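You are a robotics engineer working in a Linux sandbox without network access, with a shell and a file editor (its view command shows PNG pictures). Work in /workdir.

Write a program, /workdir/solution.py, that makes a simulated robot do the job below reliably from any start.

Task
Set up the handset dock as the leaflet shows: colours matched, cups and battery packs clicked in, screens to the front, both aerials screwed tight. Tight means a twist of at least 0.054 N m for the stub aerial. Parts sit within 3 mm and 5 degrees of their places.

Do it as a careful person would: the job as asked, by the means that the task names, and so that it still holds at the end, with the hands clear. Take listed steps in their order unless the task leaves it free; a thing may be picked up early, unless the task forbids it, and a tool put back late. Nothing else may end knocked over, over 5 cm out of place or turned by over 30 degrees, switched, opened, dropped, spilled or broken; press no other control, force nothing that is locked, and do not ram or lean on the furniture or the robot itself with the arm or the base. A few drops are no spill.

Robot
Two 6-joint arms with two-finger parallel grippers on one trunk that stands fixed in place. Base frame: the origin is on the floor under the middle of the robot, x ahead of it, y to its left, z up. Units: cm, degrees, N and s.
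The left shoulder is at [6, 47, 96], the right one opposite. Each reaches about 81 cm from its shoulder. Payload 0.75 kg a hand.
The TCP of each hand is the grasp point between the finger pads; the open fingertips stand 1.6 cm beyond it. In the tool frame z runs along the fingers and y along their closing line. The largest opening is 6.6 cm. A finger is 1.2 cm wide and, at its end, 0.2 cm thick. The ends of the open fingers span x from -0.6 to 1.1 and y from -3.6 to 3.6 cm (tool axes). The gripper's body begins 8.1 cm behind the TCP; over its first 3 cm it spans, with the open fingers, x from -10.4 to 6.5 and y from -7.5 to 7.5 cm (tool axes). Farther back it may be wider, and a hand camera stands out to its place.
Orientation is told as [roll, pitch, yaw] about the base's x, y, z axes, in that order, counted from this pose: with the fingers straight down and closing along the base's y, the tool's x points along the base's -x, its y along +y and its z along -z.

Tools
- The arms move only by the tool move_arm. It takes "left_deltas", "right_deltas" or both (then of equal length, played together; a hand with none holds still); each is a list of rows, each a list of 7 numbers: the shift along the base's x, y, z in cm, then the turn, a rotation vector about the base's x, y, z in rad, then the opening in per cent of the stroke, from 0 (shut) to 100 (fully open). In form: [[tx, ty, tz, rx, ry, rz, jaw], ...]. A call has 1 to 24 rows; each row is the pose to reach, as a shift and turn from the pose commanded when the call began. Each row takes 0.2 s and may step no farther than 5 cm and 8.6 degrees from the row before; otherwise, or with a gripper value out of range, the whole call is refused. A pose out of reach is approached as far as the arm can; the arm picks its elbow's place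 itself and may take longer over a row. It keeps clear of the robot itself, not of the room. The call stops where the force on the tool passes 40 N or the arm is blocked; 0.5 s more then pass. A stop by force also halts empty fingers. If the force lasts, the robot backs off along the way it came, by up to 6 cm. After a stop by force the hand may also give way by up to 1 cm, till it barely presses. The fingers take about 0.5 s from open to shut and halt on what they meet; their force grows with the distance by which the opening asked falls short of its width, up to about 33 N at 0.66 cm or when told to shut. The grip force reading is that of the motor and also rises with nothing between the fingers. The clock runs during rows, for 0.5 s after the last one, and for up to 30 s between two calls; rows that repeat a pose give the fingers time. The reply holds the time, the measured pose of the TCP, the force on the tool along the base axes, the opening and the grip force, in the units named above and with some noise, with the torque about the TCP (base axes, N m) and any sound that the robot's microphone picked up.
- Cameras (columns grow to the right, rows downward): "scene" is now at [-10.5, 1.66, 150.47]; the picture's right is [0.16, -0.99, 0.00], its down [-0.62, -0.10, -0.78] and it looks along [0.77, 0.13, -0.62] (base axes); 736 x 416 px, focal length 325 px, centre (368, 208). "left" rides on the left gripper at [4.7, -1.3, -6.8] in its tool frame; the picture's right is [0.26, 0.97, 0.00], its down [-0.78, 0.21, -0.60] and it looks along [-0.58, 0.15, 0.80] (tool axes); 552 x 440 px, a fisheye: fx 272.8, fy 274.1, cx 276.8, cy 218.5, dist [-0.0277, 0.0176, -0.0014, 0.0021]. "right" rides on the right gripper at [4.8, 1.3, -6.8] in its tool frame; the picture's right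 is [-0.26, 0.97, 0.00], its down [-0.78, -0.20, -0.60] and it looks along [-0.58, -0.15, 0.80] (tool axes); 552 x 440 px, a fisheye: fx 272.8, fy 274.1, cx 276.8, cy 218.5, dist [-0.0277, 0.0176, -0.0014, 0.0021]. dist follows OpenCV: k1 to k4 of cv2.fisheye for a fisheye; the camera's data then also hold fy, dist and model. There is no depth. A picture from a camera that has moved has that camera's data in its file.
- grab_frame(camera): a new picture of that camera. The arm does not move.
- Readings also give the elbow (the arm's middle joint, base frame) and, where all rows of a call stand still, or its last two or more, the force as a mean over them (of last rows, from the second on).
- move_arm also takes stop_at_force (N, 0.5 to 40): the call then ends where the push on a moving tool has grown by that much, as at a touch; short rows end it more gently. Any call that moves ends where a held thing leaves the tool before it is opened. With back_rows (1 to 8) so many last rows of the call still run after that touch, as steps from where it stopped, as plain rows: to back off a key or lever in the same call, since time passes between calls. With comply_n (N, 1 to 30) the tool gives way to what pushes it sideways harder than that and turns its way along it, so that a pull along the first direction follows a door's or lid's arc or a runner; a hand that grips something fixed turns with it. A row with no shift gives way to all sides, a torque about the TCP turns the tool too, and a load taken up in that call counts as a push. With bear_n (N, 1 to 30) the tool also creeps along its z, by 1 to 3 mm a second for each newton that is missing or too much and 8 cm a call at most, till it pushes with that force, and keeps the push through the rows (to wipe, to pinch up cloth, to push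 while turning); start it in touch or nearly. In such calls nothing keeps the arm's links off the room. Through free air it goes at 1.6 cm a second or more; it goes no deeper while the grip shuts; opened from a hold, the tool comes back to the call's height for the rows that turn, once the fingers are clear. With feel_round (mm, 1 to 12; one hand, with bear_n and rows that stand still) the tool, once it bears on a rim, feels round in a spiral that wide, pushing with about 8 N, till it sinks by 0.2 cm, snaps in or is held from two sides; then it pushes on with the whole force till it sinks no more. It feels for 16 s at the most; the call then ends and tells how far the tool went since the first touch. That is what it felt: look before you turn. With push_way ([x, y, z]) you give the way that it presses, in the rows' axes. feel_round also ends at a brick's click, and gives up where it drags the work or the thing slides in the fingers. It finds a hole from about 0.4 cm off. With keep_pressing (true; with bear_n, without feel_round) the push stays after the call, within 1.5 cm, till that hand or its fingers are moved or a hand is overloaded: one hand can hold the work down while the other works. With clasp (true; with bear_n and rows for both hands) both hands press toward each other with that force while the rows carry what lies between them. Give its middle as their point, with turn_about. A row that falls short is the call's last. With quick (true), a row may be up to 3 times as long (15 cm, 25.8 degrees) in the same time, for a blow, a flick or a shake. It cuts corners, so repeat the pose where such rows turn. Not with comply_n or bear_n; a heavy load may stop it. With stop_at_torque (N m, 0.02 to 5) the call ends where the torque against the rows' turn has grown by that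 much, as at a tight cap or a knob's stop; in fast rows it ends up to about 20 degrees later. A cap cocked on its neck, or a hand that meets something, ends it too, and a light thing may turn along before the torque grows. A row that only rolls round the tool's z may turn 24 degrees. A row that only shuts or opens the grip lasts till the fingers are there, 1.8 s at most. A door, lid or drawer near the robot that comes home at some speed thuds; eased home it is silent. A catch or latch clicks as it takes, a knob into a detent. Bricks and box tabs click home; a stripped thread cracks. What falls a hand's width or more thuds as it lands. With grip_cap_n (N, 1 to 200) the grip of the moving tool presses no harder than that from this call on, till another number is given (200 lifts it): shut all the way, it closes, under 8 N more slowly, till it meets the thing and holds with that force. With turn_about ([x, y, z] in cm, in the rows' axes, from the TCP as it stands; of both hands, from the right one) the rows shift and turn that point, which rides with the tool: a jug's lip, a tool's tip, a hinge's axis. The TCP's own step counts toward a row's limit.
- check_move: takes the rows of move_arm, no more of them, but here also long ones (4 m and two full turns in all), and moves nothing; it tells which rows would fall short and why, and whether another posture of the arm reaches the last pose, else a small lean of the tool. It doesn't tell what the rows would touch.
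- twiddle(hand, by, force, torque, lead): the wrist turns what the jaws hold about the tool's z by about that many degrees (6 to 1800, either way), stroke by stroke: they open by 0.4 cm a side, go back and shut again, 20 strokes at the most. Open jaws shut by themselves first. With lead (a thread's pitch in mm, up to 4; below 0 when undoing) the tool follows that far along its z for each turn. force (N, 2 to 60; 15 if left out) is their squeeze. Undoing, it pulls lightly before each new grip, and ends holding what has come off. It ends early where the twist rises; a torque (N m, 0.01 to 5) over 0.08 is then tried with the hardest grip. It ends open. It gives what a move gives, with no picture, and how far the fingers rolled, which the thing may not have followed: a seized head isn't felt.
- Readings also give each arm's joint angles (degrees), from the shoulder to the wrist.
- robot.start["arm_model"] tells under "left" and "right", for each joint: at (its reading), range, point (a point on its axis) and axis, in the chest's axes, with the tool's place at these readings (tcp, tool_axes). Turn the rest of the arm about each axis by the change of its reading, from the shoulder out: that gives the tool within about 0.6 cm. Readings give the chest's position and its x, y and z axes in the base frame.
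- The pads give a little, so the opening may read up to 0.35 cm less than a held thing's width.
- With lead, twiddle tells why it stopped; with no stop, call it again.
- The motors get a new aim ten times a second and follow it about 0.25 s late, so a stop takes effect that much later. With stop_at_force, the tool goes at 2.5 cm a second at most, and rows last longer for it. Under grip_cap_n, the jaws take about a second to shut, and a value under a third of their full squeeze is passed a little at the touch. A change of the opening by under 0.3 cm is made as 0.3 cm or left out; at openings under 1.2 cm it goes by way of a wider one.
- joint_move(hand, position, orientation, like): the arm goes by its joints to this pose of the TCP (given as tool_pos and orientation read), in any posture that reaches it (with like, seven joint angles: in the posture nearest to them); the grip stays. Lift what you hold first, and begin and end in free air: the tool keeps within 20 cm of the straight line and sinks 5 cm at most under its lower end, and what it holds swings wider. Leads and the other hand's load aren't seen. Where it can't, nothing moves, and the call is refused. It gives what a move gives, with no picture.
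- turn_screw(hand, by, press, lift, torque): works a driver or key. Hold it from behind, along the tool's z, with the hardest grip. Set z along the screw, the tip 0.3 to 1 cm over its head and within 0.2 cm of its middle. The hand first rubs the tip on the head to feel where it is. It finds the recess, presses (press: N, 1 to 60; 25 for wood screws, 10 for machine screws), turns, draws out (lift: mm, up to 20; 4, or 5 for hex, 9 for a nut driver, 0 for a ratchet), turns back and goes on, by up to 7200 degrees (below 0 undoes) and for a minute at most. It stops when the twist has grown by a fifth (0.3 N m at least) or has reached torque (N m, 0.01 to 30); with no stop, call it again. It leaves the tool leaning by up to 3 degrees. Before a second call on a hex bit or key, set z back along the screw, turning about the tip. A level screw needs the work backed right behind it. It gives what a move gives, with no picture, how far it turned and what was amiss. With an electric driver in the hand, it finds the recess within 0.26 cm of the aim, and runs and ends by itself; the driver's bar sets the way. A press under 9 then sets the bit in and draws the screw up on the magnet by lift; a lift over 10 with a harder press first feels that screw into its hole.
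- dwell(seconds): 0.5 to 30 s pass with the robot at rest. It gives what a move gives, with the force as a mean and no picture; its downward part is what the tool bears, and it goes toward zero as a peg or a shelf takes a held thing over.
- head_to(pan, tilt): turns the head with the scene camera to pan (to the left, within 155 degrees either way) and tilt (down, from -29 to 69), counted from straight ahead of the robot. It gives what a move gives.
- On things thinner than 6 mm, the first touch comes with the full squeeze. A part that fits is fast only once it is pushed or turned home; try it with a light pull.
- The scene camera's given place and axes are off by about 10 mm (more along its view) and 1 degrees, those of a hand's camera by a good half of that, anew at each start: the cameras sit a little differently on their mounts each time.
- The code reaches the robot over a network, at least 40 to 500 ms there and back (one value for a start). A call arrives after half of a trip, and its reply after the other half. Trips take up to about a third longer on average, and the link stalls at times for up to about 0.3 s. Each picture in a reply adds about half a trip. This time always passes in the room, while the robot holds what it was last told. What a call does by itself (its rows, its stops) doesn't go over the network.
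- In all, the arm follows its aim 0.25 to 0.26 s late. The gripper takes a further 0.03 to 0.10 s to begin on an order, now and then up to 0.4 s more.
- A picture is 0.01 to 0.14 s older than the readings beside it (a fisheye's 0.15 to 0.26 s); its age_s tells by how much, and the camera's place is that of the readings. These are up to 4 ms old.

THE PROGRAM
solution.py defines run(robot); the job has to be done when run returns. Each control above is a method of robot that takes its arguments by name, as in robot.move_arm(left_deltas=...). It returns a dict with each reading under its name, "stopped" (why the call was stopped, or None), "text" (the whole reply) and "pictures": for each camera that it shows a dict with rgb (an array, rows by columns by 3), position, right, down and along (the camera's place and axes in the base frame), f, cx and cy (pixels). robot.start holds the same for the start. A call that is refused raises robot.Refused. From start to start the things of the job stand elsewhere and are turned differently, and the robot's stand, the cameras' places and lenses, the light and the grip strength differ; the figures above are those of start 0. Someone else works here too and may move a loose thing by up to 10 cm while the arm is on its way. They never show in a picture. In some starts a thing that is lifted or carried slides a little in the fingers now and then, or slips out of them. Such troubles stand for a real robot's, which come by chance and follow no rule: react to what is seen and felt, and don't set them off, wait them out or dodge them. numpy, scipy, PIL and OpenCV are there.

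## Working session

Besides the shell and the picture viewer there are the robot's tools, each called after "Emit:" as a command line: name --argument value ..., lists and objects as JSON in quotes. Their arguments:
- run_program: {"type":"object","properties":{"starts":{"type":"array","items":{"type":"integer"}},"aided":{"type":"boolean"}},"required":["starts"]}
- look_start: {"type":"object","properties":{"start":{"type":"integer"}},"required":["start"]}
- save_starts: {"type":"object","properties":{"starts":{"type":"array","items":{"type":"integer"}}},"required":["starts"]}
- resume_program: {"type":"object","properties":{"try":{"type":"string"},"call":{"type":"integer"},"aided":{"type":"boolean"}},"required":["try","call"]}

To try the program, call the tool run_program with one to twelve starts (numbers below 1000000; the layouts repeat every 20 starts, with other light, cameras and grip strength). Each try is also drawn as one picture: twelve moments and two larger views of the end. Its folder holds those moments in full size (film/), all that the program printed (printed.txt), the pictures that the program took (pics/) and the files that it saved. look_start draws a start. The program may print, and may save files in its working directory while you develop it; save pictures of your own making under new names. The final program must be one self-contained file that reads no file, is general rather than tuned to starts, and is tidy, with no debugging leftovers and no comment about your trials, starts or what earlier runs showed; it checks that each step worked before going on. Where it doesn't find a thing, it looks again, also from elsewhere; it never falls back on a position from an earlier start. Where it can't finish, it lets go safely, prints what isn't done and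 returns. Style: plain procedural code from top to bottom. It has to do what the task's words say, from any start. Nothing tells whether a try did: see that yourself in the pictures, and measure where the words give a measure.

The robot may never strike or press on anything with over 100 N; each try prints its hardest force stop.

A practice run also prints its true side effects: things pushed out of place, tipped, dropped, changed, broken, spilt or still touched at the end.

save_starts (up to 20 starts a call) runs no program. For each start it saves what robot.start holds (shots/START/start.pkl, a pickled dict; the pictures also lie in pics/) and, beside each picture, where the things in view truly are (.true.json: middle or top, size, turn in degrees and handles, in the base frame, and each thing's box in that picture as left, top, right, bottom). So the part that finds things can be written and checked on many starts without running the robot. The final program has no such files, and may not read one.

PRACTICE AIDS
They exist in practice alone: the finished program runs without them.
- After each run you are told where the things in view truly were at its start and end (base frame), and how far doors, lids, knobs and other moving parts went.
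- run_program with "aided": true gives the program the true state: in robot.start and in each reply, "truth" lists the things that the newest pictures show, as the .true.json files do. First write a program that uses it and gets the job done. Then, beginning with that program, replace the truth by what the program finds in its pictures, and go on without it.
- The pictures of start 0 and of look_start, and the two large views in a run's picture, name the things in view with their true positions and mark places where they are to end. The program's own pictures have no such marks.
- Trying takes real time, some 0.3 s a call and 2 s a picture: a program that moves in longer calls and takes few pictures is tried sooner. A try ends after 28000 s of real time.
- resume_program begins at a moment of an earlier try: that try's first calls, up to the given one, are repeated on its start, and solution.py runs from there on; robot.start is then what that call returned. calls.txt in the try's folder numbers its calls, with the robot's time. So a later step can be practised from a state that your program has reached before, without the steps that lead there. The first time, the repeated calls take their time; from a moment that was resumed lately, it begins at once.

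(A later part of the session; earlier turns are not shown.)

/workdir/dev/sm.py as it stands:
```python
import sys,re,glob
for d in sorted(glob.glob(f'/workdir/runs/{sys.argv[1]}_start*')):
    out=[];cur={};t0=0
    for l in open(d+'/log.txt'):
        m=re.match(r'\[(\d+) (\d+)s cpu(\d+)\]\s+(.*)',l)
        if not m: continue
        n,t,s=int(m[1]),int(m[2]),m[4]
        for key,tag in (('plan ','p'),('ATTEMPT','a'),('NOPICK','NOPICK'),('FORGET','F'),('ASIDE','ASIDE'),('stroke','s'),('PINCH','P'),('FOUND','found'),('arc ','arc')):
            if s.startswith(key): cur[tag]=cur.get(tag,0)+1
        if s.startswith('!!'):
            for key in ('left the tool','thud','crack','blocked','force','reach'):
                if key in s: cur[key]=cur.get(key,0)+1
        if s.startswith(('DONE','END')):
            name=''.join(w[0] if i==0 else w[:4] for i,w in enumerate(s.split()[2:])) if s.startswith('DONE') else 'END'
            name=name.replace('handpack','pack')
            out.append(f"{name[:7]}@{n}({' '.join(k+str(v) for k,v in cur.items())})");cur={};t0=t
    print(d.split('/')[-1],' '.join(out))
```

Emit:
run_program --starts '[120,131,149,134,126,123]' --aided true

```text
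start 120: the program ran to its end; ended at 2286 s after 1393 calls; force stops 0; side effects: none; picture: runs/034_start120/film.png
truly, at the start (base frame, cm): blue handset middle [59.0, 31.5, 76.9], turned -88.0 degrees; blue stylus middle [46.2, -34.9, 81.0], turned -90.0 degrees; green handset middle [59.0, 40.0, 76.9], turned -92.0 degrees; green stylus middle [46.2, -23.9, 81.0], turned -90.0 degrees; yellow handset middle [59.0, 23.0, 76.9], turned -89.0 degrees; yellow stylus middle [46.2, -29.4, 81.0], turned -90.0 degrees; blue cup middle [63.0, -34.0, 77.7], turned -86.0 degrees; battery pack middle [44.5, 26.0, 76.5], turned -93.0 degrees; green cup middle [63.0, -23.5, 77.7], turned -93.0 degrees; battery pack middle [44.5, 18.0, 76.5], turned -88.0 degrees; yellow cup middle [54.5, -29.5, 77.7], turned -88.0 degrees; battery pack middle [44.5, 10.0, 76.5], turned -86.0 degrees; stub aerial middle [53.5, -21.5, 80.2], turned -90.0 degrees; stub aerial middle [53.5, -37.5, 80.2], turned -90.0 degrees; dock board middle [53.0, 1.0, 76.4], turned -90.0 degrees; charging dock middle [56.5, 1.0, 77.6], turned -90.0 degrees
truly, at the end (base frame, cm): blue handset middle [56.8, 11.2, 85.1], turned 89.0 degrees; blue stylus middle [53.1, 6.3, 81.3], turned -130.0 degrees; green handset middle [56.7, 1.3, 85.1], turned 89.0 degrees; green stylus middle [53.1, -3.8, 81.3], turned -57.0 degrees; yellow handset middle [56.6, -8.7, 85.1], turned 89.0 degrees; yellow stylus middle [52.9, -13.8, 81.3], turned -56.0 degrees; blue cup middle [56.8, 11.2, 79.9], turned -91.0 degrees; battery pack middle [58.0, 1.3, 85.8], turned 89.0 degrees; green cup middle [56.7, 1.2, 79.9], turned -91.0 degrees; yellow cup middle [56.5, -8.8, 79.9], turned -91.0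 degrees; battery pack middle [57.9, -8.7, 85.8], turned 89.0 degrees; stub aerial middle [61.3, 15.0, 83.4], turned -58.0 degrees; stub aerial middle [60.8, -14.6, 83.4], turned -77.0 degrees; teal t-shirt middle [47.1, -58.6, 78.7], its own corners (two of the hem, then the upper outer ends) [[47.1, -66.6, 75.2], [46.0, -59.2, 75.1], [56.5, -53.7, 75.1], [38.9, -64.0, 75.1]], the middle of its top edge [48.4, -50.2, 75.5], 19% lying open
truly, parts that move: right drawer of the table slides from 0 (shut) to 310 (open) mm: 0 at the start, 0 to 0 on the way, 0 at the end; left drawer of the table slides from 0 (shut) to 310 (open) mm: 0 at the start, 0 to 0 on the way, 0 at the end; brown mailer left front ear turns from 90 (shut) to 0 (open) degrees: -0 at the start, -0 to -0 on the way, -0 at the end
The left aerial took a twist of about 0.10 N m.
The right aerial took a twist of about 0.16 N m.
The dock is set up.

start 131: the program ran to its end; ended at 1985 s after 1046 calls; force stops 0; side effects: none; picture: runs/034_start131/film.png
truly, at the start (base frame, cm): blue handset middle [59.0, 26.5, 76.9], turned -88.0 degrees; blue stylus middle [46.2, -39.9, 81.0], turned -90.0 degrees; green handset middle [57.7, 36.3, 76.9], turned 103.0 degrees; green stylus middle [46.2, -28.9, 81.0], turned -90.0 degrees; yellow handset middle [59.0, 18.0, 76.9], turned -89.0 degrees; yellow stylus middle [46.2, -34.4, 81.0], turned -90.0 degrees; blue cup middle [63.0, -39.0, 77.7], turned -86.0 degrees; battery pack middle [44.5, 21.0, 76.5], turned -93.0 degrees; green cup middle [63.0, -28.5, 77.7], turned -93.0 degrees; battery pack middle [44.5, 13.0, 76.5], turned -88.0 degrees; yellow cup middle [54.5, -34.5, 77.7], turned -88.0 degrees; battery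 pack middle [44.5, 5.0, 76.5], turned -86.0 degrees; stub aerial middle [53.5, -26.5, 80.2], turned -90.0 degrees; stub aerial middle [53.5, -42.5, 80.2], turned -90.0 degrees; dock board middle [53.0, -4.0, 76.4], turned -90.0 degrees; charging dock middle [56.5, -4.0, 77.6], turned -90.0 degrees
truly, at the end (base frame, cm): blue handset middle [54.2, 6.5, 85.1], turned 89.0 degrees; blue stylus middle [45.6, -55.0, 80.9], turned -98.0 degrees; green handset middle [54.1, -3.5, 85.1], turned 90.0 degrees; green stylus middle [50.6, -8.5, 81.3], turned -139.0 degrees; yellow handset middle [54.1, -13.5, 85.1], turned 89.0 degrees; yellow stylus middle [50.9, -13.3, 79.0], turned -6.0 degrees; blue cup middle [54.3, 6.5, 79.9], turned -91.0 degrees; battery pack middle [55.4, -3.5, 85.8], turned 90.0 degrees; green cup middle [54.2, -3.5, 79.9], turned -91.0 degrees; battery pack middle [55.5, 6.5, 85.8], turned 89.0 degrees; yellow cup middle [54.1, -13.5, 79.9], turned -91.0 degrees; battery pack middle [55.4, -13.5, 85.8], turned 89.0 degrees; stub aerial middle [52.2, -42.0, 80.2], turned -86.0 degrees; stub aerial middle [52.6, -57.9, 80.2], turned -89.0 degrees; teal t-shirt middle [45.7, -67.2, 78.7], its own corners (two of the hem, then the upper outer ends) [[46.4, -72.8, 75.1], [45.3, -66.4, 75.4], [55.5, -63.8, 75.1], [38.1, -71.2, 75.1]], the middle of its top edge [47.9, -62.8, 75.5], 15% lying open
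truly, parts that move: left drawer of the table slides from 0 (shut) to 310 (open) mm: 0 at the start, 0 to 0 on the way, 0 at the end; right drawer of the table slides from 0 (shut) to 310 (open) mm: 0 at the start, 0 to 0 on the way, 0 at the end
Not done: the yellow stylus, the blue stylus, the left aerial, the right aerial, checking the yellow stylus, checking the green stylus, checking the blue stylus

start 149: the program ran to its end; ended at 2495 s after 1512 calls; force stops 0; side effects: none; picture: runs/034_start149/film.png
truly, at the start (base frame, cm): blue handset middle [59.0, 31.5, 76.9], turned -88.0 degrees; blue stylus middle [46.2, -34.9, 81.0], turned -90.0 degrees; green handset middle [57.9, 40.9, 76.9], turned 113.0 degrees; green stylus middle [46.2, -23.9, 81.0], turned -90.0 degrees; yellow handset middle [59.0, 23.0, 76.9], turned -89.0 degrees; yellow stylus middle [46.2, -29.4, 81.0], turned -90.0 degrees; blue cup middle [62.2, -33.3, 77.7], turned -124.0 degrees; battery pack middle [44.5, 26.0, 76.5], turned -93.0 degrees; green cup middle [63.0, -23.5, 77.7], turned -93.0 degrees; battery pack middle [44.5, 18.0, 76.5], turned -88.0 degrees; yellow cup middle [54.5, -29.5, 77.7], turned -88.0 degrees; battery pack middle [44.5, 10.0, 76.5], turned -86.0 degrees; stub aerial middle [53.5, -21.5, 80.2], turned -90.0 degrees; stub aerial middle [53.5, -37.5, 80.2], turned -90.0 degrees; dock board middle [53.0, 1.0, 76.4], turned -90.0 degrees; charging dock middle [56.5, 1.0, 77.6], turned -90.0 degrees
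truly, at the end (base frame, cm): blue handset middle [56.1, 11.8, 85.1], turned 96.0 degrees; blue stylus middle [53.0, 6.5, 81.3], turned -24.0 degrees; green handset middle [57.1, 1.9, 85.1], turned 96.0 degrees; green stylus middle [54.0, -3.5, 81.3], turned -54.0 degrees; yellow handset middle [58.1, -8.0, 85.1], turned 96.0 degrees; yellow stylus middle [55.0, -13.4, 81.3], turned -62.0 degrees; blue cup middle [56.1, 11.8, 79.9], turned -84.0 degrees; battery pack middle [58.4, 2.0, 85.8], turned 96.0 degrees; green cup middle [57.1, 1.9, 79.9], turned -84.0 degrees; battery pack middle [57.4, 11.9, 85.8], turned 96.0 degrees; yellow cup middle [58.2, -8.1, 79.9], turned -84.0 degrees; battery pack middle [59.4, -7.9, 85.8], turned 96.0 degrees; stub aerial middle [60.0, 16.1, 83.4], turned -67.0 degrees; stub aerial middle [63.1, -13.4, 83.4], turned -73.0 degrees; teal t-shirt middle [47.1, -58.6, 78.7], its own corners (two of the hem, then the upper outer ends) [[47.0, -66.6, 75.2], [46.0, -59.2, 75.1], [56.4, -53.7, 75.1], [38.8, -64.0, 75.1]], the middle of its top edge [48.4, -50.3, 75.5], 19% lying open
truly, parts that move: left drawer of the table slides from 0 (shut) to 310 (open) mm: 0 at the start, 0 to 0 on the way, 0 at the end; right drawer of the table slides from 0 (shut) to 310 (open) mm: 0 at the start, 0 to 0 on the way, 0 at the end; brown mailer left front ear turns from 90 (shut) to 0 (open) degrees: -0 at the start, -0 to -0 on the way, -0 at the end
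The left aerial took a twist of about 0.11 N m.
The right aerial took a twist of about 0.12 N m.
The dock is set up.

start 134: the program ran to its end; ended at 2624 s after 1494 calls; force stops 0; side effects: none; picture: runs/034_start134/film.png
truly, at the start (base frame, cm): blue handset middle [59.0, 26.5, 76.9], turned -88.0 degrees; blue stylus middle [46.2, -39.9, 81.0], turned -90.0 degrees; green handset middle [59.0, 35.0, 76.9], turned -92.0 degrees; green stylus middle [46.2, -28.9, 81.0], turned -90.0 degrees; yellow handset middle [59.0, 18.0, 76.9], turned -89.0 degrees; yellow stylus middle [46.2, -34.4, 81.0], turned -90.0 degrees; blue cup middle [63.2, -40.8, 77.7], turned 136.0 degrees; battery pack middle [44.5, 21.0, 76.5], turned -93.0 degrees; green cup middle [63.0, -28.5, 77.7], turned -93.0 degrees; battery pack middle [44.5, 13.0, 76.5], turned -88.0 degrees; yellow cup middle [54.5, -34.5, 77.7], turned -88.0 degrees; battery pack middle [44.5, 5.0, 76.5], turned -86.0 degrees; stub aerial middle [53.5, -26.5, 80.2], turned -90.0 degrees; stub aerial middle [53.5, -42.5, 80.2], turned -90.0 degrees; dock board middle [53.0, -4.0, 76.4], turned -90.0 degrees; right drawer of the table middle [54.8, -34.0, 65.5], slid to 0.0 (shut 0.0, open 31.0)
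truly, at the end (base frame, cm): blue handset middle [52.3, 6.6, 85.1], turned 95.0 degrees; blue stylus middle [49.1, 1.2, 81.3], turned -36.0 degrees; green handset middle [53.1, -3.4, 85.1], turned 94.0 degrees; green stylus middle [49.9, -8.7, 81.3], turned -45.0 degrees; yellow handset middle [53.9, -13.3, 85.1], turned 95.0 degrees; yellow stylus middle [51.0, -18.6, 81.3], turned -76.0 degrees; blue cup middle [52.3, 6.6, 79.9], turned -85.0 degrees; battery pack middle [54.4, -3.3, 85.8], turned 94.0 degrees; green cup middle [53.1, -3.4, 79.9], turned -85.0 degrees; battery pack middle [53.6, 6.7, 85.8], turned 95.0 degrees; yellow cup middle [53.9, -13.4, 79.9], turned -85.0 degrees; battery pack middle [55.2, -13.2, 85.8], turned 95.0 degrees; stub aerial middle [56.3, 10.7, 83.4], turned -93.0 degrees; stub aerial middle [58.8, -18.8, 83.4], turned -50.0 degrees; teal t-shirt middle [47.1, -63.6, 78.7], its own corners (two of the hem, then the upper outer ends) [[47.0, -71.6, 75.2], [45.9, -64.2, 75.1], [56.4, -58.7, 75.1], [38.8, -69.0, 75.1]], the middle of its top edge [48.4, -55.3, 75.5], 19% lying open
truly, parts that move: right drawer of the table slides from 0 (shut) to 310 (open) mm: 0 at the start, 0 to 0 on the way, 0 at the end; left drawer of the table slides from 0 (shut) to 310 (open) mm: 0 at the start, 0 to 0 on the way, 0 at the end
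The left aerial took a twist of about 0.20 N m.
The right aerial took a twist of about 0.14 N m.
The dock is set up.

start 126: the program ran to its end; ended at 1991 s after 1034 calls; force stops 0; side effects: none; picture: runs/034_start126/film.png
truly, at the start (base frame, cm): blue handset middle [49.0, 31.5, 76.9], turned -88.0 degrees; blue stylus middle [36.2, -34.9, 81.0], turned -90.0 degrees; green handset middle [49.0, 40.0, 76.9], turned -92.0 degrees; green stylus middle [36.2, -23.9, 81.0], turned -90.0 degrees; yellow handset middle [49.0, 23.0, 76.9], turned -89.0 degrees; yellow stylus middle [36.2, -29.4, 81.0], turned -90.0 degrees; blue cup middle [53.0, -34.0, 77.7], turned -86.0 degrees; battery pack middle [33.4, 25.1, 76.5], turned 179.0 degrees; green cup middle [53.0, -23.5, 77.7], turned -93.0 degrees; battery pack middle [34.5, 18.0, 76.5], turned -88.0 degrees; yellow cup middle [44.5, -29.5, 77.7], turned -88.0 degrees; battery pack middle [34.5, 10.0, 76.5], turned -86.0 degrees; stub aerial middle [43.5, -21.5, 80.2], turned -90.0 degrees; stub aerial middle [43.5, -37.5, 80.2], turned -90.0 degrees; charging dock middle [46.5, 1.0, 77.6], turned -90.0 degrees; dock board middle [43.0, 1.0, 76.4], turned -90.0 degrees
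truly, at the end (base frame, cm): blue handset middle [46.1, 12.1, 85.1], turned 91.0 degrees; blue stylus middle [42.5, 7.0, 81.3], turned -16.0 degrees; green handset middle [46.3, 2.0, 85.1], turned 91.0 degrees; green stylus middle [42.7, -3.0, 81.3], turned -66.0 degrees; yellow handset middle [46.4, -7.9, 85.1], turned 91.0 degrees; yellow stylus middle [43.0, -12.9, 81.3], turned -52.0 degrees; blue cup middle [46.0, 12.1, 79.9], turned -89.0 degrees; battery pack middle [47.6, 2.1, 85.8], turned 91.0 degrees; green cup middle [46.2, 2.1, 79.9], turned -89.0 degrees; yellow cup middle [46.4, -7.9, 79.9], turned -89.0 degrees; battery pack middle [47.7, -7.8, 85.8], turned 91.0 degrees; stub aerial middle [50.4, 16.0, 83.4], turned -107.0 degrees; stub aerial middle [50.9, -13.6, 83.4], turned -44.0 degrees; teal t-shirt middle [37.1, -58.6, 78.7], its own corners (two of the hem, then the upper outer ends) [[37.1, -66.6, 75.2], [36.0, -59.2, 75.1], [46.5, -53.7, 75.1], [28.9, -64.0, 75.1]], the middle of its top edge [38.4, -50.2, 75.5], 19% lying open; washcloth middle [58.0, -54.8, 77.2], its own corners [[56.9, -59.6, 75.3], [64.1, -50.8, 75.3], [54.6, -52.7, 78.9], [48.7, -61.8, 75.3]], 28% lying open
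truly, parts that move: left drawer of the table slides from 0 (shut) to 310 (open) mm: 0 at the start, 0 to 0 on the way, 0 at the end; right drawer of the table slides from 0 (shut) to 310 (open) mm: 0 at the start, 0 to 0 on the way, 0 at the end
The left aerial took a twist of about 0.15 N m.
The right aerial took a twist of about 0.09 N m.
The dock is set up.

start 123: the program ran to its end; ended at 2048 s after 990 calls; force stops 0; side effects: none; picture: runs/034_start123/film.png
truly, at the start (base frame, cm): blue handset middle [44.0, 26.5, 76.9], turned -88.0 degrees; blue stylus middle [31.2, -39.9, 81.0], turned -90.0 degrees; green handset middle [44.0, 35.0, 76.9], turned -92.0 degrees; green stylus middle [31.2, -28.9, 81.0], turned -90.0 degrees; yellow handset middle [44.0, 18.0, 76.9], turned -89.0 degrees; yellow stylus middle [31.2, -34.4, 81.0], turned -90.0 degrees; blue cup middle [48.0, -39.0, 77.7], turned -86.0 degrees; battery pack middle [29.5, 21.0, 76.5], turned -93.0 degrees; green cup middle [48.0, -28.5, 77.7], turned -93.0 degrees; battery pack middle [29.5, 13.0, 76.5], turned -88.0 degrees; yellow cup middle [39.5, -34.5, 77.7], turned -88.0 degrees; battery pack middle [30.7, 4.8, 76.5], turned 32.0 degrees; stub aerial middle [38.5, -26.5, 80.2], turned -90.0 degrees; stub aerial middle [38.5, -42.5, 80.2], turned -90.0 degrees; charging dock middle [41.5, -4.0, 77.6], turned -90.0 degrees; dock board middle [38.0, -4.0, 76.4], turned -90.0 degrees
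truly, at the end (base frame, cm): blue handset middle [41.5, 7.0, 85.1], turned 90.0 degrees; blue stylus middle [37.9, 2.1, 81.3], turned 129.0 degrees; green handset middle [41.5, -3.0, 85.1], turned 91.0 degrees; green stylus middle [38.0, -8.0, 81.3], turned -19.0 degrees; yellow handset middle [41.6, -12.9, 85.1], turned 90.0 degrees; yellow stylus middle [37.8, -18.0, 81.3], turned -7.0 degrees; blue cup middle [41.6, 7.1, 79.9], turned -90.0 degrees; battery pack middle [42.8, -2.9, 85.8], turned 91.0 degrees; green cup middle [41.6, -2.9, 79.9], turned -90.0 degrees; yellow cup middle [41.5, -12.9, 79.9], turned -90.0 degrees; battery pack middle [42.9, -12.9, 85.8], turned 90.0 degrees; stub aerial middle [46.0, 10.9, 83.4], turned -148.0 degrees; stub aerial middle [45.9, -18.7, 83.4], turned -30.0 degrees; teal t-shirt middle [32.1, -63.6, 78.7], its own corners (two of the hem, then the upper outer ends) [[32.0, -71.6, 75.2], [30.9, -64.2, 75.1], [41.4, -58.7, 75.1], [23.8, -69.0, 75.1]], the middle of its top edge [33.4, -55.2, 75.5], 19% lying open; washcloth middle [53.0, -59.8, 77.2], its own corners [[51.9, -64.6, 75.3], [59.1, -55.8, 75.3], [49.6, -57.7, 78.9], [43.7, -66.8, 75.3]], 28% lying open
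The left aerial took a twist of about 0.11 N m.
The right aerial took a twist of about 0.06 N m.
The dock is set up.
```

```bash
cd /workdir; ls runs | tail -12; wc -l src/*; python3 dev/sm.py 034; cat dev/l.sh
```

```text
032_start153
032_start167
033_start120
033_start131
033_start149
033_start167
034_start120
034_start123
034_start126
034_start131
034_start134
034_start149
   163 src/a_base.py
   228 src/b_shapes.py
   485 src/c_vision.py
   426 src/d_motion.py
   123 src/dev.py
   169 src/e_a_plan.py
   319 src/e_b_handle.py
   221 src/e_bb_seat.py
   359 src/e_c_job.py
    19 src/x_drag.py
    68 src/x_stress.py
  2580 total
034_start120 tdockan@70(F1 found1) gcup@126(p2 a1) bcup@185(p2 a1) ycup@249(p3 left the tool1 NOPICK1 a1) ghand@339(p4 a2) bhand@429(p4 a2) yhand@549(p5 a2) bpack@565(P1) ypack@580(P1) gpack@647(P1) tdockba@698() tgreecu@698() tbluecu@698() tyellcu@698() gstyl@731(p1 a1) ystyl@788(p2 NOPICK1 a1) bstyl@853(p1 a1) laeri@1117(p2 a4 arc1 s32) raeri@1348(p1 a1 arc1 s39) tyellst@1353() tgreest@1380() tbluest@1386() END@1387()
034_start123 tdockan@70() gcup@103(p1 a1) bcup@141(p1 a1) ycup@174(p1 a1) ghand@261(p4 a2) bhand@349(p4 a2) yhand@442(p4 a2) bpack@457(P1) ypack@472(P1) gpack@486(P1) tdockba@486() tgreecu@486() tbluecu@486() tyellcu@486() gstyl@553(p1 a1) ystyl@613(p1 a1) bstyl@676(p1 a1) laeri@832(p2 a2 arc1 s17) raeri@946(p1 a1 arc1 s16) tyellst@973() tgreest@977() tbluest@983() END@984()
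034_start126 tdockan@69() gcup@102(p1 a1) bcup@163(p2 a1) ycup@195(p1 a1) ghand@281(p4 a2) bhand@365(p4 a2) yhand@451(p4 a2) bpack@466(P1) ypack@481(P1) gpack@498(P1) tdockba@498() tgreecu@498() tbluecu@498() tyellcu@498() gstyl@537(p1 a1) ystyl@628(p1 a1) bstyl@699(p1 a1) laeri@881(p2 a1 arc1 s24) raeri@1011(p1 a1 arc1 s18) tyellst@1015() tgreest@1020() tbluest@1027() END@1028()
034_start131 tdockan@74(F1 found1) gcup@132(p2 a1) bcup@197(p2 a1) ycup@254(p2 left the tool1 ASIDE1 F2 found1 a1) ghand@351(p4 a2) bhand@467(p5 a2) yhand@584(p5 a2) bpack@602(P1) ypack@618(P1) gpack@709(P1) tdockba@787() tgreecu@787() tbluecu@787() tyellcu@787() gstyl@931(p5 F4 NOPICK2 found2 a2 left the tool1 ASIDE1) END@1040(p2 F4 NOPICK1 found3 a3 ASIDE1)
034_start134 tdockan@74(F1 found1) gcup@130(p2 a1) bcup@191(p2 a1) ycup@229(p1 a1) ghand@315(p4 a2) bhand@407(p5 NOPICK1 a2) yhand@515(p5 a2) bpack@532(P1) ypack@547(P1) gpack@703(P1) tdockba@777() tgreecu@777() tbluecu@777() tyellcu@777() gstyl@821(p1 a1) ystyl@903(p1 a1) bstyl@979(p1 a1) laeri@1222(p3 NOPICK1 a1 arc1 s35) raeri@1400(p2 NOPICK1 a1 arc1 s27) tyellst@1475() tgreest@1482() tbluest@1487() END@1488()
034_start149 tdockan@68() gcup@132(p2 a1) bcup@202(p3 F2 NOPICK1 found1 a1) ycup@256(p2 a1) ghand@346(p4 a2) bhand@431(p4 a2) yhand@626(p6 a6 ASIDE1) bpack@643(P1) ypack@658(P1) gpack@725(P1) tdockba@776() tgreecu@776() tbluecu@776() tyellcu@776() gstyl@839(p1 a1) ystyl@903(p1 a1) bstyl@990(p1 a1) laeri@1258(p2 a3 arc1 s36) raeri@1489(p1 a3 arc1 s35) tyellst@1494() tgreest@1499() tbluest@1505() END@1506()
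# usage: l.sh RUN_startS [from-pattern] [max lines] [exclude-pattern] ; shows the log after the survey
awk -v p="${2:-plan}" '$0~p{on=1} on' /workdir/runs/$1*/log.txt | grep -Ev "guess|${4:-zzz}" | sed -e 's/ cpu[0-9]*//; s/  */ /g; s/\[ /[/g; s/ \]/]/g; s/ cam \[.*//; s/-0\. /0. /g; s/\. / /g; s/\.\]/]/g' | cut -c1-210 | head -${3:-150}
```

```bash
cd /workdir; cat src/e_c_job.py
```

```text
# ---------------------------------------------------------------- the steps

def cup_seat(colour):
    return where(THINGS["dock"]) @ shift(0, BAYS[colour], DOCK_TOP - POCKET_DEPTH)


def handset_seat(colour):
    return cup_seat(colour) @ shift(0, 0, CUP_FLOOR)


def pack_seat(handset, proud=PACK_PROUD):
    """Where the pack lies in the handset; before it is clicked in, it stands proud."""
    return where(handset) @ shift(BAY_FLOOR + proud, 0, BAY_MIDDLE)


def stylus_seat(colour):
    return where(THINGS["dock"]) @ shift(-3.6, BAYS[colour] - 5, DOCK_TOP - HOLE_DEPTH)


def aerial_seat(side):
    return where(THINGS["dock"]) @ shift(*STUDS[side], DOCK_TOP + NUT_HEIGHT)


def nearest_loose(kind, place, penalty=0):
    """The loose thing of this kind that is nearest to the place; each failed grasp counts as so many cm more."""
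    def remoteness(thing):
        return penalty * len(thing["failed"]) + (norm(centre(thing) - place) if is_placed(thing) else 200)
    return min((thing for thing in of_kind(kind) if thing["on"] is None), key=remoteness)


def fit_cup(colour):
    """Clicks the cup into its pocket."""
    cup, dock = THINGS[colour + " cup"], THINGS["dock"]

    def seat():
        return cup_seat(colour), cup_seat(colour)
    held = fetch(cup, lambda: cup_seat(colour), dock)
    if held is None:
        return False
    hand, grasp, _ = held
    clicks = LINK["clicks"]
    for corner in corners_to_try(hand, seat()[1]):
        dev_note("ATTEMPT", cup["name"], hand, corner)  # DEV
        is_in = slip_in(hand, cup, seat, np.array([1.9, 3.1]), POCKET_DEPTH, corner, dock, 2.6, 0.6)
        if is_in and LINK["clicks"] == clicks:
            press_home(hand, cup, seat)
        if LINK["clicks"] > clicks:
            let_go(hand, cup, grasp["jaw"], "dock")
            set_pose(cup, cup_seat(colour))
            return True
        rise(hand, 3)
    give_up(hand, cup, grasp)
    return False


def lies_open(handset):
    return where(handset)[2, 0] > 0.99


def set_on_board(handset, up):
    """Sets the handset down at a free spot of the board with this axis up."""
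    poses = free_stations(handset)[0]
    poses = poses[poses[:, 2, :3] @ up > 0.9]
    if not len(poses):
        return False
    middles = apply(poses, handset["middle"])
    goal = poses[(np.abs(np.abs(middles[:, 1]) - 27) + 0.3 * norm(middles - centre(handset))
                  + 3 * norm(poses[:, :3, 1] - where(handset)[:3, 1])).argmin()]
    held = fetch(handset, lambda: goal)
    if held is not None:
        put_down(held[0], handset, goal, held[1]["jaw"])
    return held is not None and is_placed(handset)


def lay_pack(handset):
    """Lays a pack loosely into the handset's bay, which no hand can reach well enough once the handset stands."""
    pack = nearest_loose("pack", centre(handset), 10)
    if not is_placed(pack) and not find(pack):
        return False
    if not (lies_open(handset) and plan(pack, pack_seat(handset))) and not set_on_board(handset, X):
        return False

    def seat():
        return pack_seat(handset, 0), pack_seat(handset, 0) @ turn(Y, 90)
    held = fetch(pack, lambda: pack_seat(handset) if lies_open(handset) else None, handset)
    if held is None:
        return False
    hand, grasp, _ = held
    for corner in corners_to_try(hand, seat()[1]):
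        dev_note("ATTEMPT", pack["name"], hand, corner)  # DEV
        if slip_in(hand, pack, seat, np.array([3.02, 1.8]), 1.3 - BAY_FLOOR, corner, handset, 1.0, 1.2):
            let_go(hand, pack, grasp["jaw"], handset["name"])
            return has_stayed(hand, pack, lambda: pack_seat(handset), leeway(0.2, 3), [0.6, 0.35, 0.35])
        rise(hand, 3)
        if not is_placed(handset):
            break
    give_up(hand, pack, grasp)
    return False


def leave_handset(hand, colour, jaw):
    """Lets go of the handset in its cup. Tells whether it has stayed there."""
    handset = THINGS[colour + " handset"]
    let_go(hand, handset, jaw, "dock")
    return has_stayed(hand, handset, lambda: handset_seat(colour), leeway([0.2, 0.15, 0.2], [1, 2, 2]), [1.2, 0.8, 0.6])


def fit_handset(colour):
    """Stands the handset, with a pack lying in it, in its cup."""
    handset, dock = THINGS[colour + " handset"], THINGS["dock"]
    if not is_placed(handset) and not find(handset):
        return False
    if not riders(handset) and not lay_pack(handset):
        return False

    def seat():
        return handset_seat(colour), handset_seat(colour)
    held = fetch(handset, lambda: handset_seat(colour) if riders(handset) else None, dock)
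    if held is None:
        return False
    hand, grasp, _ = held
    if not lower_into(hand, handset, seat, CUP_HEIGHT - CUP_FLOOR, 0.15 * X):
        give_up(hand, handset, grasp)
        return False
    return leave_handset(hand, colour, grasp["jaw"])


def pinch(handset):
    """Pinches the standing handset from front and back. Tells whether its pack has clicked in."""
    if not riders(handset) or (is_refuted(THINGS["dock"]) and not relocate_dock()):
        return False
    move = plan_pinch(handset) if is_placed(handset) or find(handset) else None
    if move is None or not riders(handset) or where(handset)[2, 2] < 0.9:
        return False
    hand, entry, pose, height = move
    pack, clicks, level = riders(handset)[0], LINK["clicks"], (where(handset) @ entry)[2, 3] + height
    thickness, is_in = WIDEST, False
    if come_down(hand, THINGS[handset["on"] or handset["name"]], lambda: where(handset) @ entry, height, WIDEST):
        for depth in (0, 0.4):
            settle(hand, lifted(where(handset) @ pose, -depth), 0.2, 4, upright=1)
            grip(hand, 4.6)
            grip(hand, 0, grip_cap_n=10)
            grip(hand, 0, grip_cap_n=200)
            thickness = opening(hand)
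            dev_note("PINCH", thickness, between(where(handset) @ pose, tool(hand), PAD))  # DEV
            grip(hand, 4.6)
            is_in = thickness < CLICKED_THICKNESS + 0.15 * (LINK["clicks"] > clicks)
            if is_in:
                break
        settle(hand, where(handset) @ entry, 0.5, 1)
        grip(hand, WIDEST)
    rise(hand, level - tool(hand)[2, 3])
    if thickness < CLICKED_THICKNESS - 0.5:
        forget(pack)
        attach(handset, None)
    elif is_in:
        set_pose(pack, pack_seat(handset, 0))
    return is_clicked(pack)


def bring_within_reach(handset):
    """If no hand can pinch the handset well where it stands, slides the dock along till one can."""
    dock = THINGS["dock"]
    start = where(dock)
    for length in sorted(range(-24, 25, 2), key=abs):
        way = start @ frame(place=np.linspace(0, length * Y, 9))
        if not length or (thing_room(dock, way, 2).min() >= 1 and abs(way[-1, 1, 3]) + dock["half"][1] < BOARD_HIGH[1]):
            set_pose(dock, way[-1])
            move = plan_pinch(handset, 1 if length else 3)
            set_pose(dock, start)
            if move is not None:
                if length:
                    dock.setdefault("home", start)
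                    slide_dock(way[-1])
                return


def put_dock_back():
    return slide_dock(THINGS["dock"].get("home", where(THINGS["dock"])))


def click_pack(colour):
    """Clicks the pack into the handset in its cup; if that can't be done there, takes the handset out for it."""
    handset = THINGS[colour + " handset"]
    if not any(is_clicked(pack) for pack in riders(handset)):
        if handset["on"] != "dock" and not persist(fit_handset, colour):
            return False
        bring_within_reach(handset)
        if not (pinch(handset) or pinch(handset) or (riders(handset) and set_on_board(handset, Z) and pinch(handset))):
            return False
    return handset["on"] == "dock" or persist(fit_handset, colour)


def press_cup_again(colour):
    """If a cup has been heard to pop out, presses this one home by way of its handset."""
    handset = THINGS[colour + " handset"]
    if handset["on"] != "dock" and not click_pack(colour):
        return False
    if not LINK["pops"]:
        return True
    held = take_in_place(handset)
    if held is None:
        return False
    hand, grasp = held
    has_clicked = press_home(hand, handset, lambda: (handset_seat(colour), handset_seat(colour)))
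    LINK["pops"] -= has_clicked
    return leave_handset(hand, colour, grasp["jaw"])


def fit_stylus(colour):
    """Stands the stylus in its hole."""
    stylus, dock = THINGS[colour + " stylus"], THINGS["dock"]
    held = fetch(stylus, lambda: stylus_seat(colour), dock)
    if held is None:
        return False
    hand, grasp, stop = held
    spin = turn(Z, np.degrees(between(stylus_seat(colour), stop)[5]))

    def seat():
        return stylus_seat(colour) @ spin, stylus_seat(colour)
    if not lower_into(hand, stylus, seat, HOLE_DEPTH):
        give_up(hand, stylus, grasp)
        return False
    stand_upright(hand, stylus, stylus_seat(colour), grasp["jaw"])
    return has_stayed(hand, stylus, lambda: seat()[0], leeway([0.3, 0.3, 0.4], [3, 3, 0.1]), [1.3, 1.3, 0.6])


def lean_of(colour):
    """Sees from two sides how far (degrees) the stylus leans in its hole; if it isn't there, it counts as lost."""
    stylus, pictures, views = THINGS[colour + " stylus"], [], []
    weights = leeway([0.08, 0.08, 0.1], [4, 4, 0.1], pivot=-3.7 * Z)
    for _ in range(5):
        for picture in look_at(centre(stylus), HANDS, (17, 24), pictures, steep=0):
            pictures.append(picture)
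            if track(picture, THINGS["dock"], DOCK_LEEWAY) and track(picture, stylus, weights, 1):
                views.append(picture)
        if len(views) == 2:
            fit(views, stylus, weights, 3)
            dev_note("LEAN", colour, np.degrees((inv(stylus_seat(colour)) @ where(stylus))[:2, 2]), np.degrees(np.arccos(where(stylus)[2, 2])), [unit(p["pose"][:3, 3] - centre(stylus)) for p in views], DEV.get("styli"))  # DEV
            return np.degrees(np.arcsin(norm(where(stylus)[:2, 2])))
    forget(stylus)
    return np.inf


def right_stylus(colour):
    """Sees to it that the stylus stands in its hole and doesn't lean there, as the hole would let it."""
    stylus = THINGS[colour + " stylus"]
    for allowed in (2, 2, 3, 4.5):
        if stylus["on"] != "dock" and not fit_stylus(colour):
            return False
        if lean_of(colour) < allowed:
            return True
        held = take_in_place(stylus) if is_placed(stylus) else None
        if held is not None:
            inspect(held[0], stylus, THINGS["dock"])
            stand_upright(held[0], stylus, stylus_seat(colour), held[1]["jaw"])
    return False


def fit_aerial(side):
    """Sets an aerial on the stud and screws it tight."""
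    dock = THINGS["dock"]
    is_taken = any(aerial["on"] == "dock" and norm(centre(aerial) - aerial_seat(side)[:3, 3]) < 8
                   for aerial in of_kind("aerial"))
    if is_taken or not relocate_dock():
        return False
    aerial = nearest_loose("aerial", aerial_seat(side)[:3, 3])
    held = fetch(aerial, lambda: aerial_seat(side), dock)
    if held is None:
        return False
    hand, grasp, stop = held
    spin = turn(Z, np.degrees(between(aerial_seat(side), stop)[5]))

    def seat():
        return aerial_seat(side) @ spin, aerial_seat(side)
    if not set_on_stud(hand, aerial, seat):
        give_up(hand, aerial, grasp)
        return False
    held_at = inv(aerial["at"])
    aerial.update(turns=0, strokes=[])
    attach(aerial, "dock")
    for _ in range(3):
        if screw_down(hand, aerial, seat, held_at):
            set_pose(aerial, seat()[0])
            print(f"The {side} aerial took a twist of about {tightness(aerial):.2f} N m.")
            return True
        relocate_dock()
        if not has_stayed(hand, aerial, lambda: lifted(seat()[0], THREAD_LENGTH / 2),
                          leeway([0.2, 0.2, 0.3], [2, 2, 0.1]), [1, 1, 0.7]):
            break
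        height = hover_height(aerial, seat()[0], seat()[0] @ held_at)
        if not come_down(hand, dock, lambda: lifted(seat()[0], THREAD_LENGTH) @ held_at, height, grasp["jaw"]):
            break
    return False


# ---------------------------------------------------------------- the job

def wake(robot):
    LINK.update(robot=robot, reading=robot.start, clicks=0, pops=0)
    add_kit()
    dev_wrap(robot)  # DEV
    for hand in HANDS:
        ARM[hand] = dict(base=SHOULDER[hand], offset=np.zeros(6), mount=MOUNT[hand], aim=sensed(hand), astray=True,
                         bias=np.zeros(6), jaw=WIDEST)
        if hand not in robot.start["pictures"]: continue  # DEV
        ARM[hand]["given_mount"] = inv(tool(hand)) @ given_pose(robot.start["pictures"][hand])


def survey():
    """Finds the dock, calibrates the arms on it and looks for all parts. Tells whether work can begin."""
    for hand in HANDS:
        set_aim(hand, PARKED)
    dock = find_dock()
    if dock is None:
        return False
    for hand in HANDS:
        ARM[hand]["base"] = ARM[hand]["stand"] = inv(dock) @ SHOULDER[hand]
    pictures = []
    for hand, side in zip(HANDS, (1, -1)):
        if not calibrate(hand):
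            return False
        for x, y in ((-10, 16), (2, 24), (2, 35), (-9, 32)):
            pictures += look_at(np.array([x, side * y, 2.0]), [hand], (27, 34), pictures[-1:], steep=3)
        park(hand)
    for kind in ("handset", "cup", "stylus", "pack", "aerial"):
        for thing in of_kind(kind):
            thing["is_doubtful"] = search(thing, pictures) < 0.25
    dev_note("survey", *[f"\n   {thing['name']} {thing['is_doubtful']} {is_placed(thing) and centre(thing)}" for thing in parts()])  # DEV
    LINK["working"] = True  # DEV
    return all(find(thing) for thing in parts() if thing["is_doubtful"])


def persist(step, *arguments):
    """Tries a step till it is done, but not for ever."""
    return any(step(*arguments) for _ in range(5))


def run(robot):
    steps = [("finding the dock and its parts", survey)]
    steps += [(f"the {colour} cup", fit_cup, colour) for colour in ("green", "blue", "yellow")]
    steps += [(f"the {colour} handset", fit_handset, colour) for colour in ("green", "blue", "yellow")]
    steps += [(f"the {colour} handset's pack", click_pack, colour) for colour in ("blue", "yellow", "green")]
    steps += [("putting the dock back", put_dock_back)]
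    steps += [(f"checking the {colour} cup", press_cup_again, colour) for colour in ("green", "blue", "yellow")]
    steps += [(f"the {colour} stylus", right_stylus, colour) for colour in ("green", "yellow", "blue")]
    steps += [(f"the {side} aerial", fit_aerial, side) for side in STUDS]
    steps += [(f"checking the {colour} stylus", right_stylus, colour) for colour in ("yellow", "green", "blue")]
    wake(robot)
    dev_resume(robot, steps)  # DEV
    while steps and persist(*steps[0][1:]):
        dev_step(steps)  # DEV
        steps.pop(0)
    for hand in HANDS:
        park(hand)
    dev_end(steps)  # DEV
    print("Not done: " + ", ".join(step[0] for step in steps) if steps else "The dock is set up.")
```

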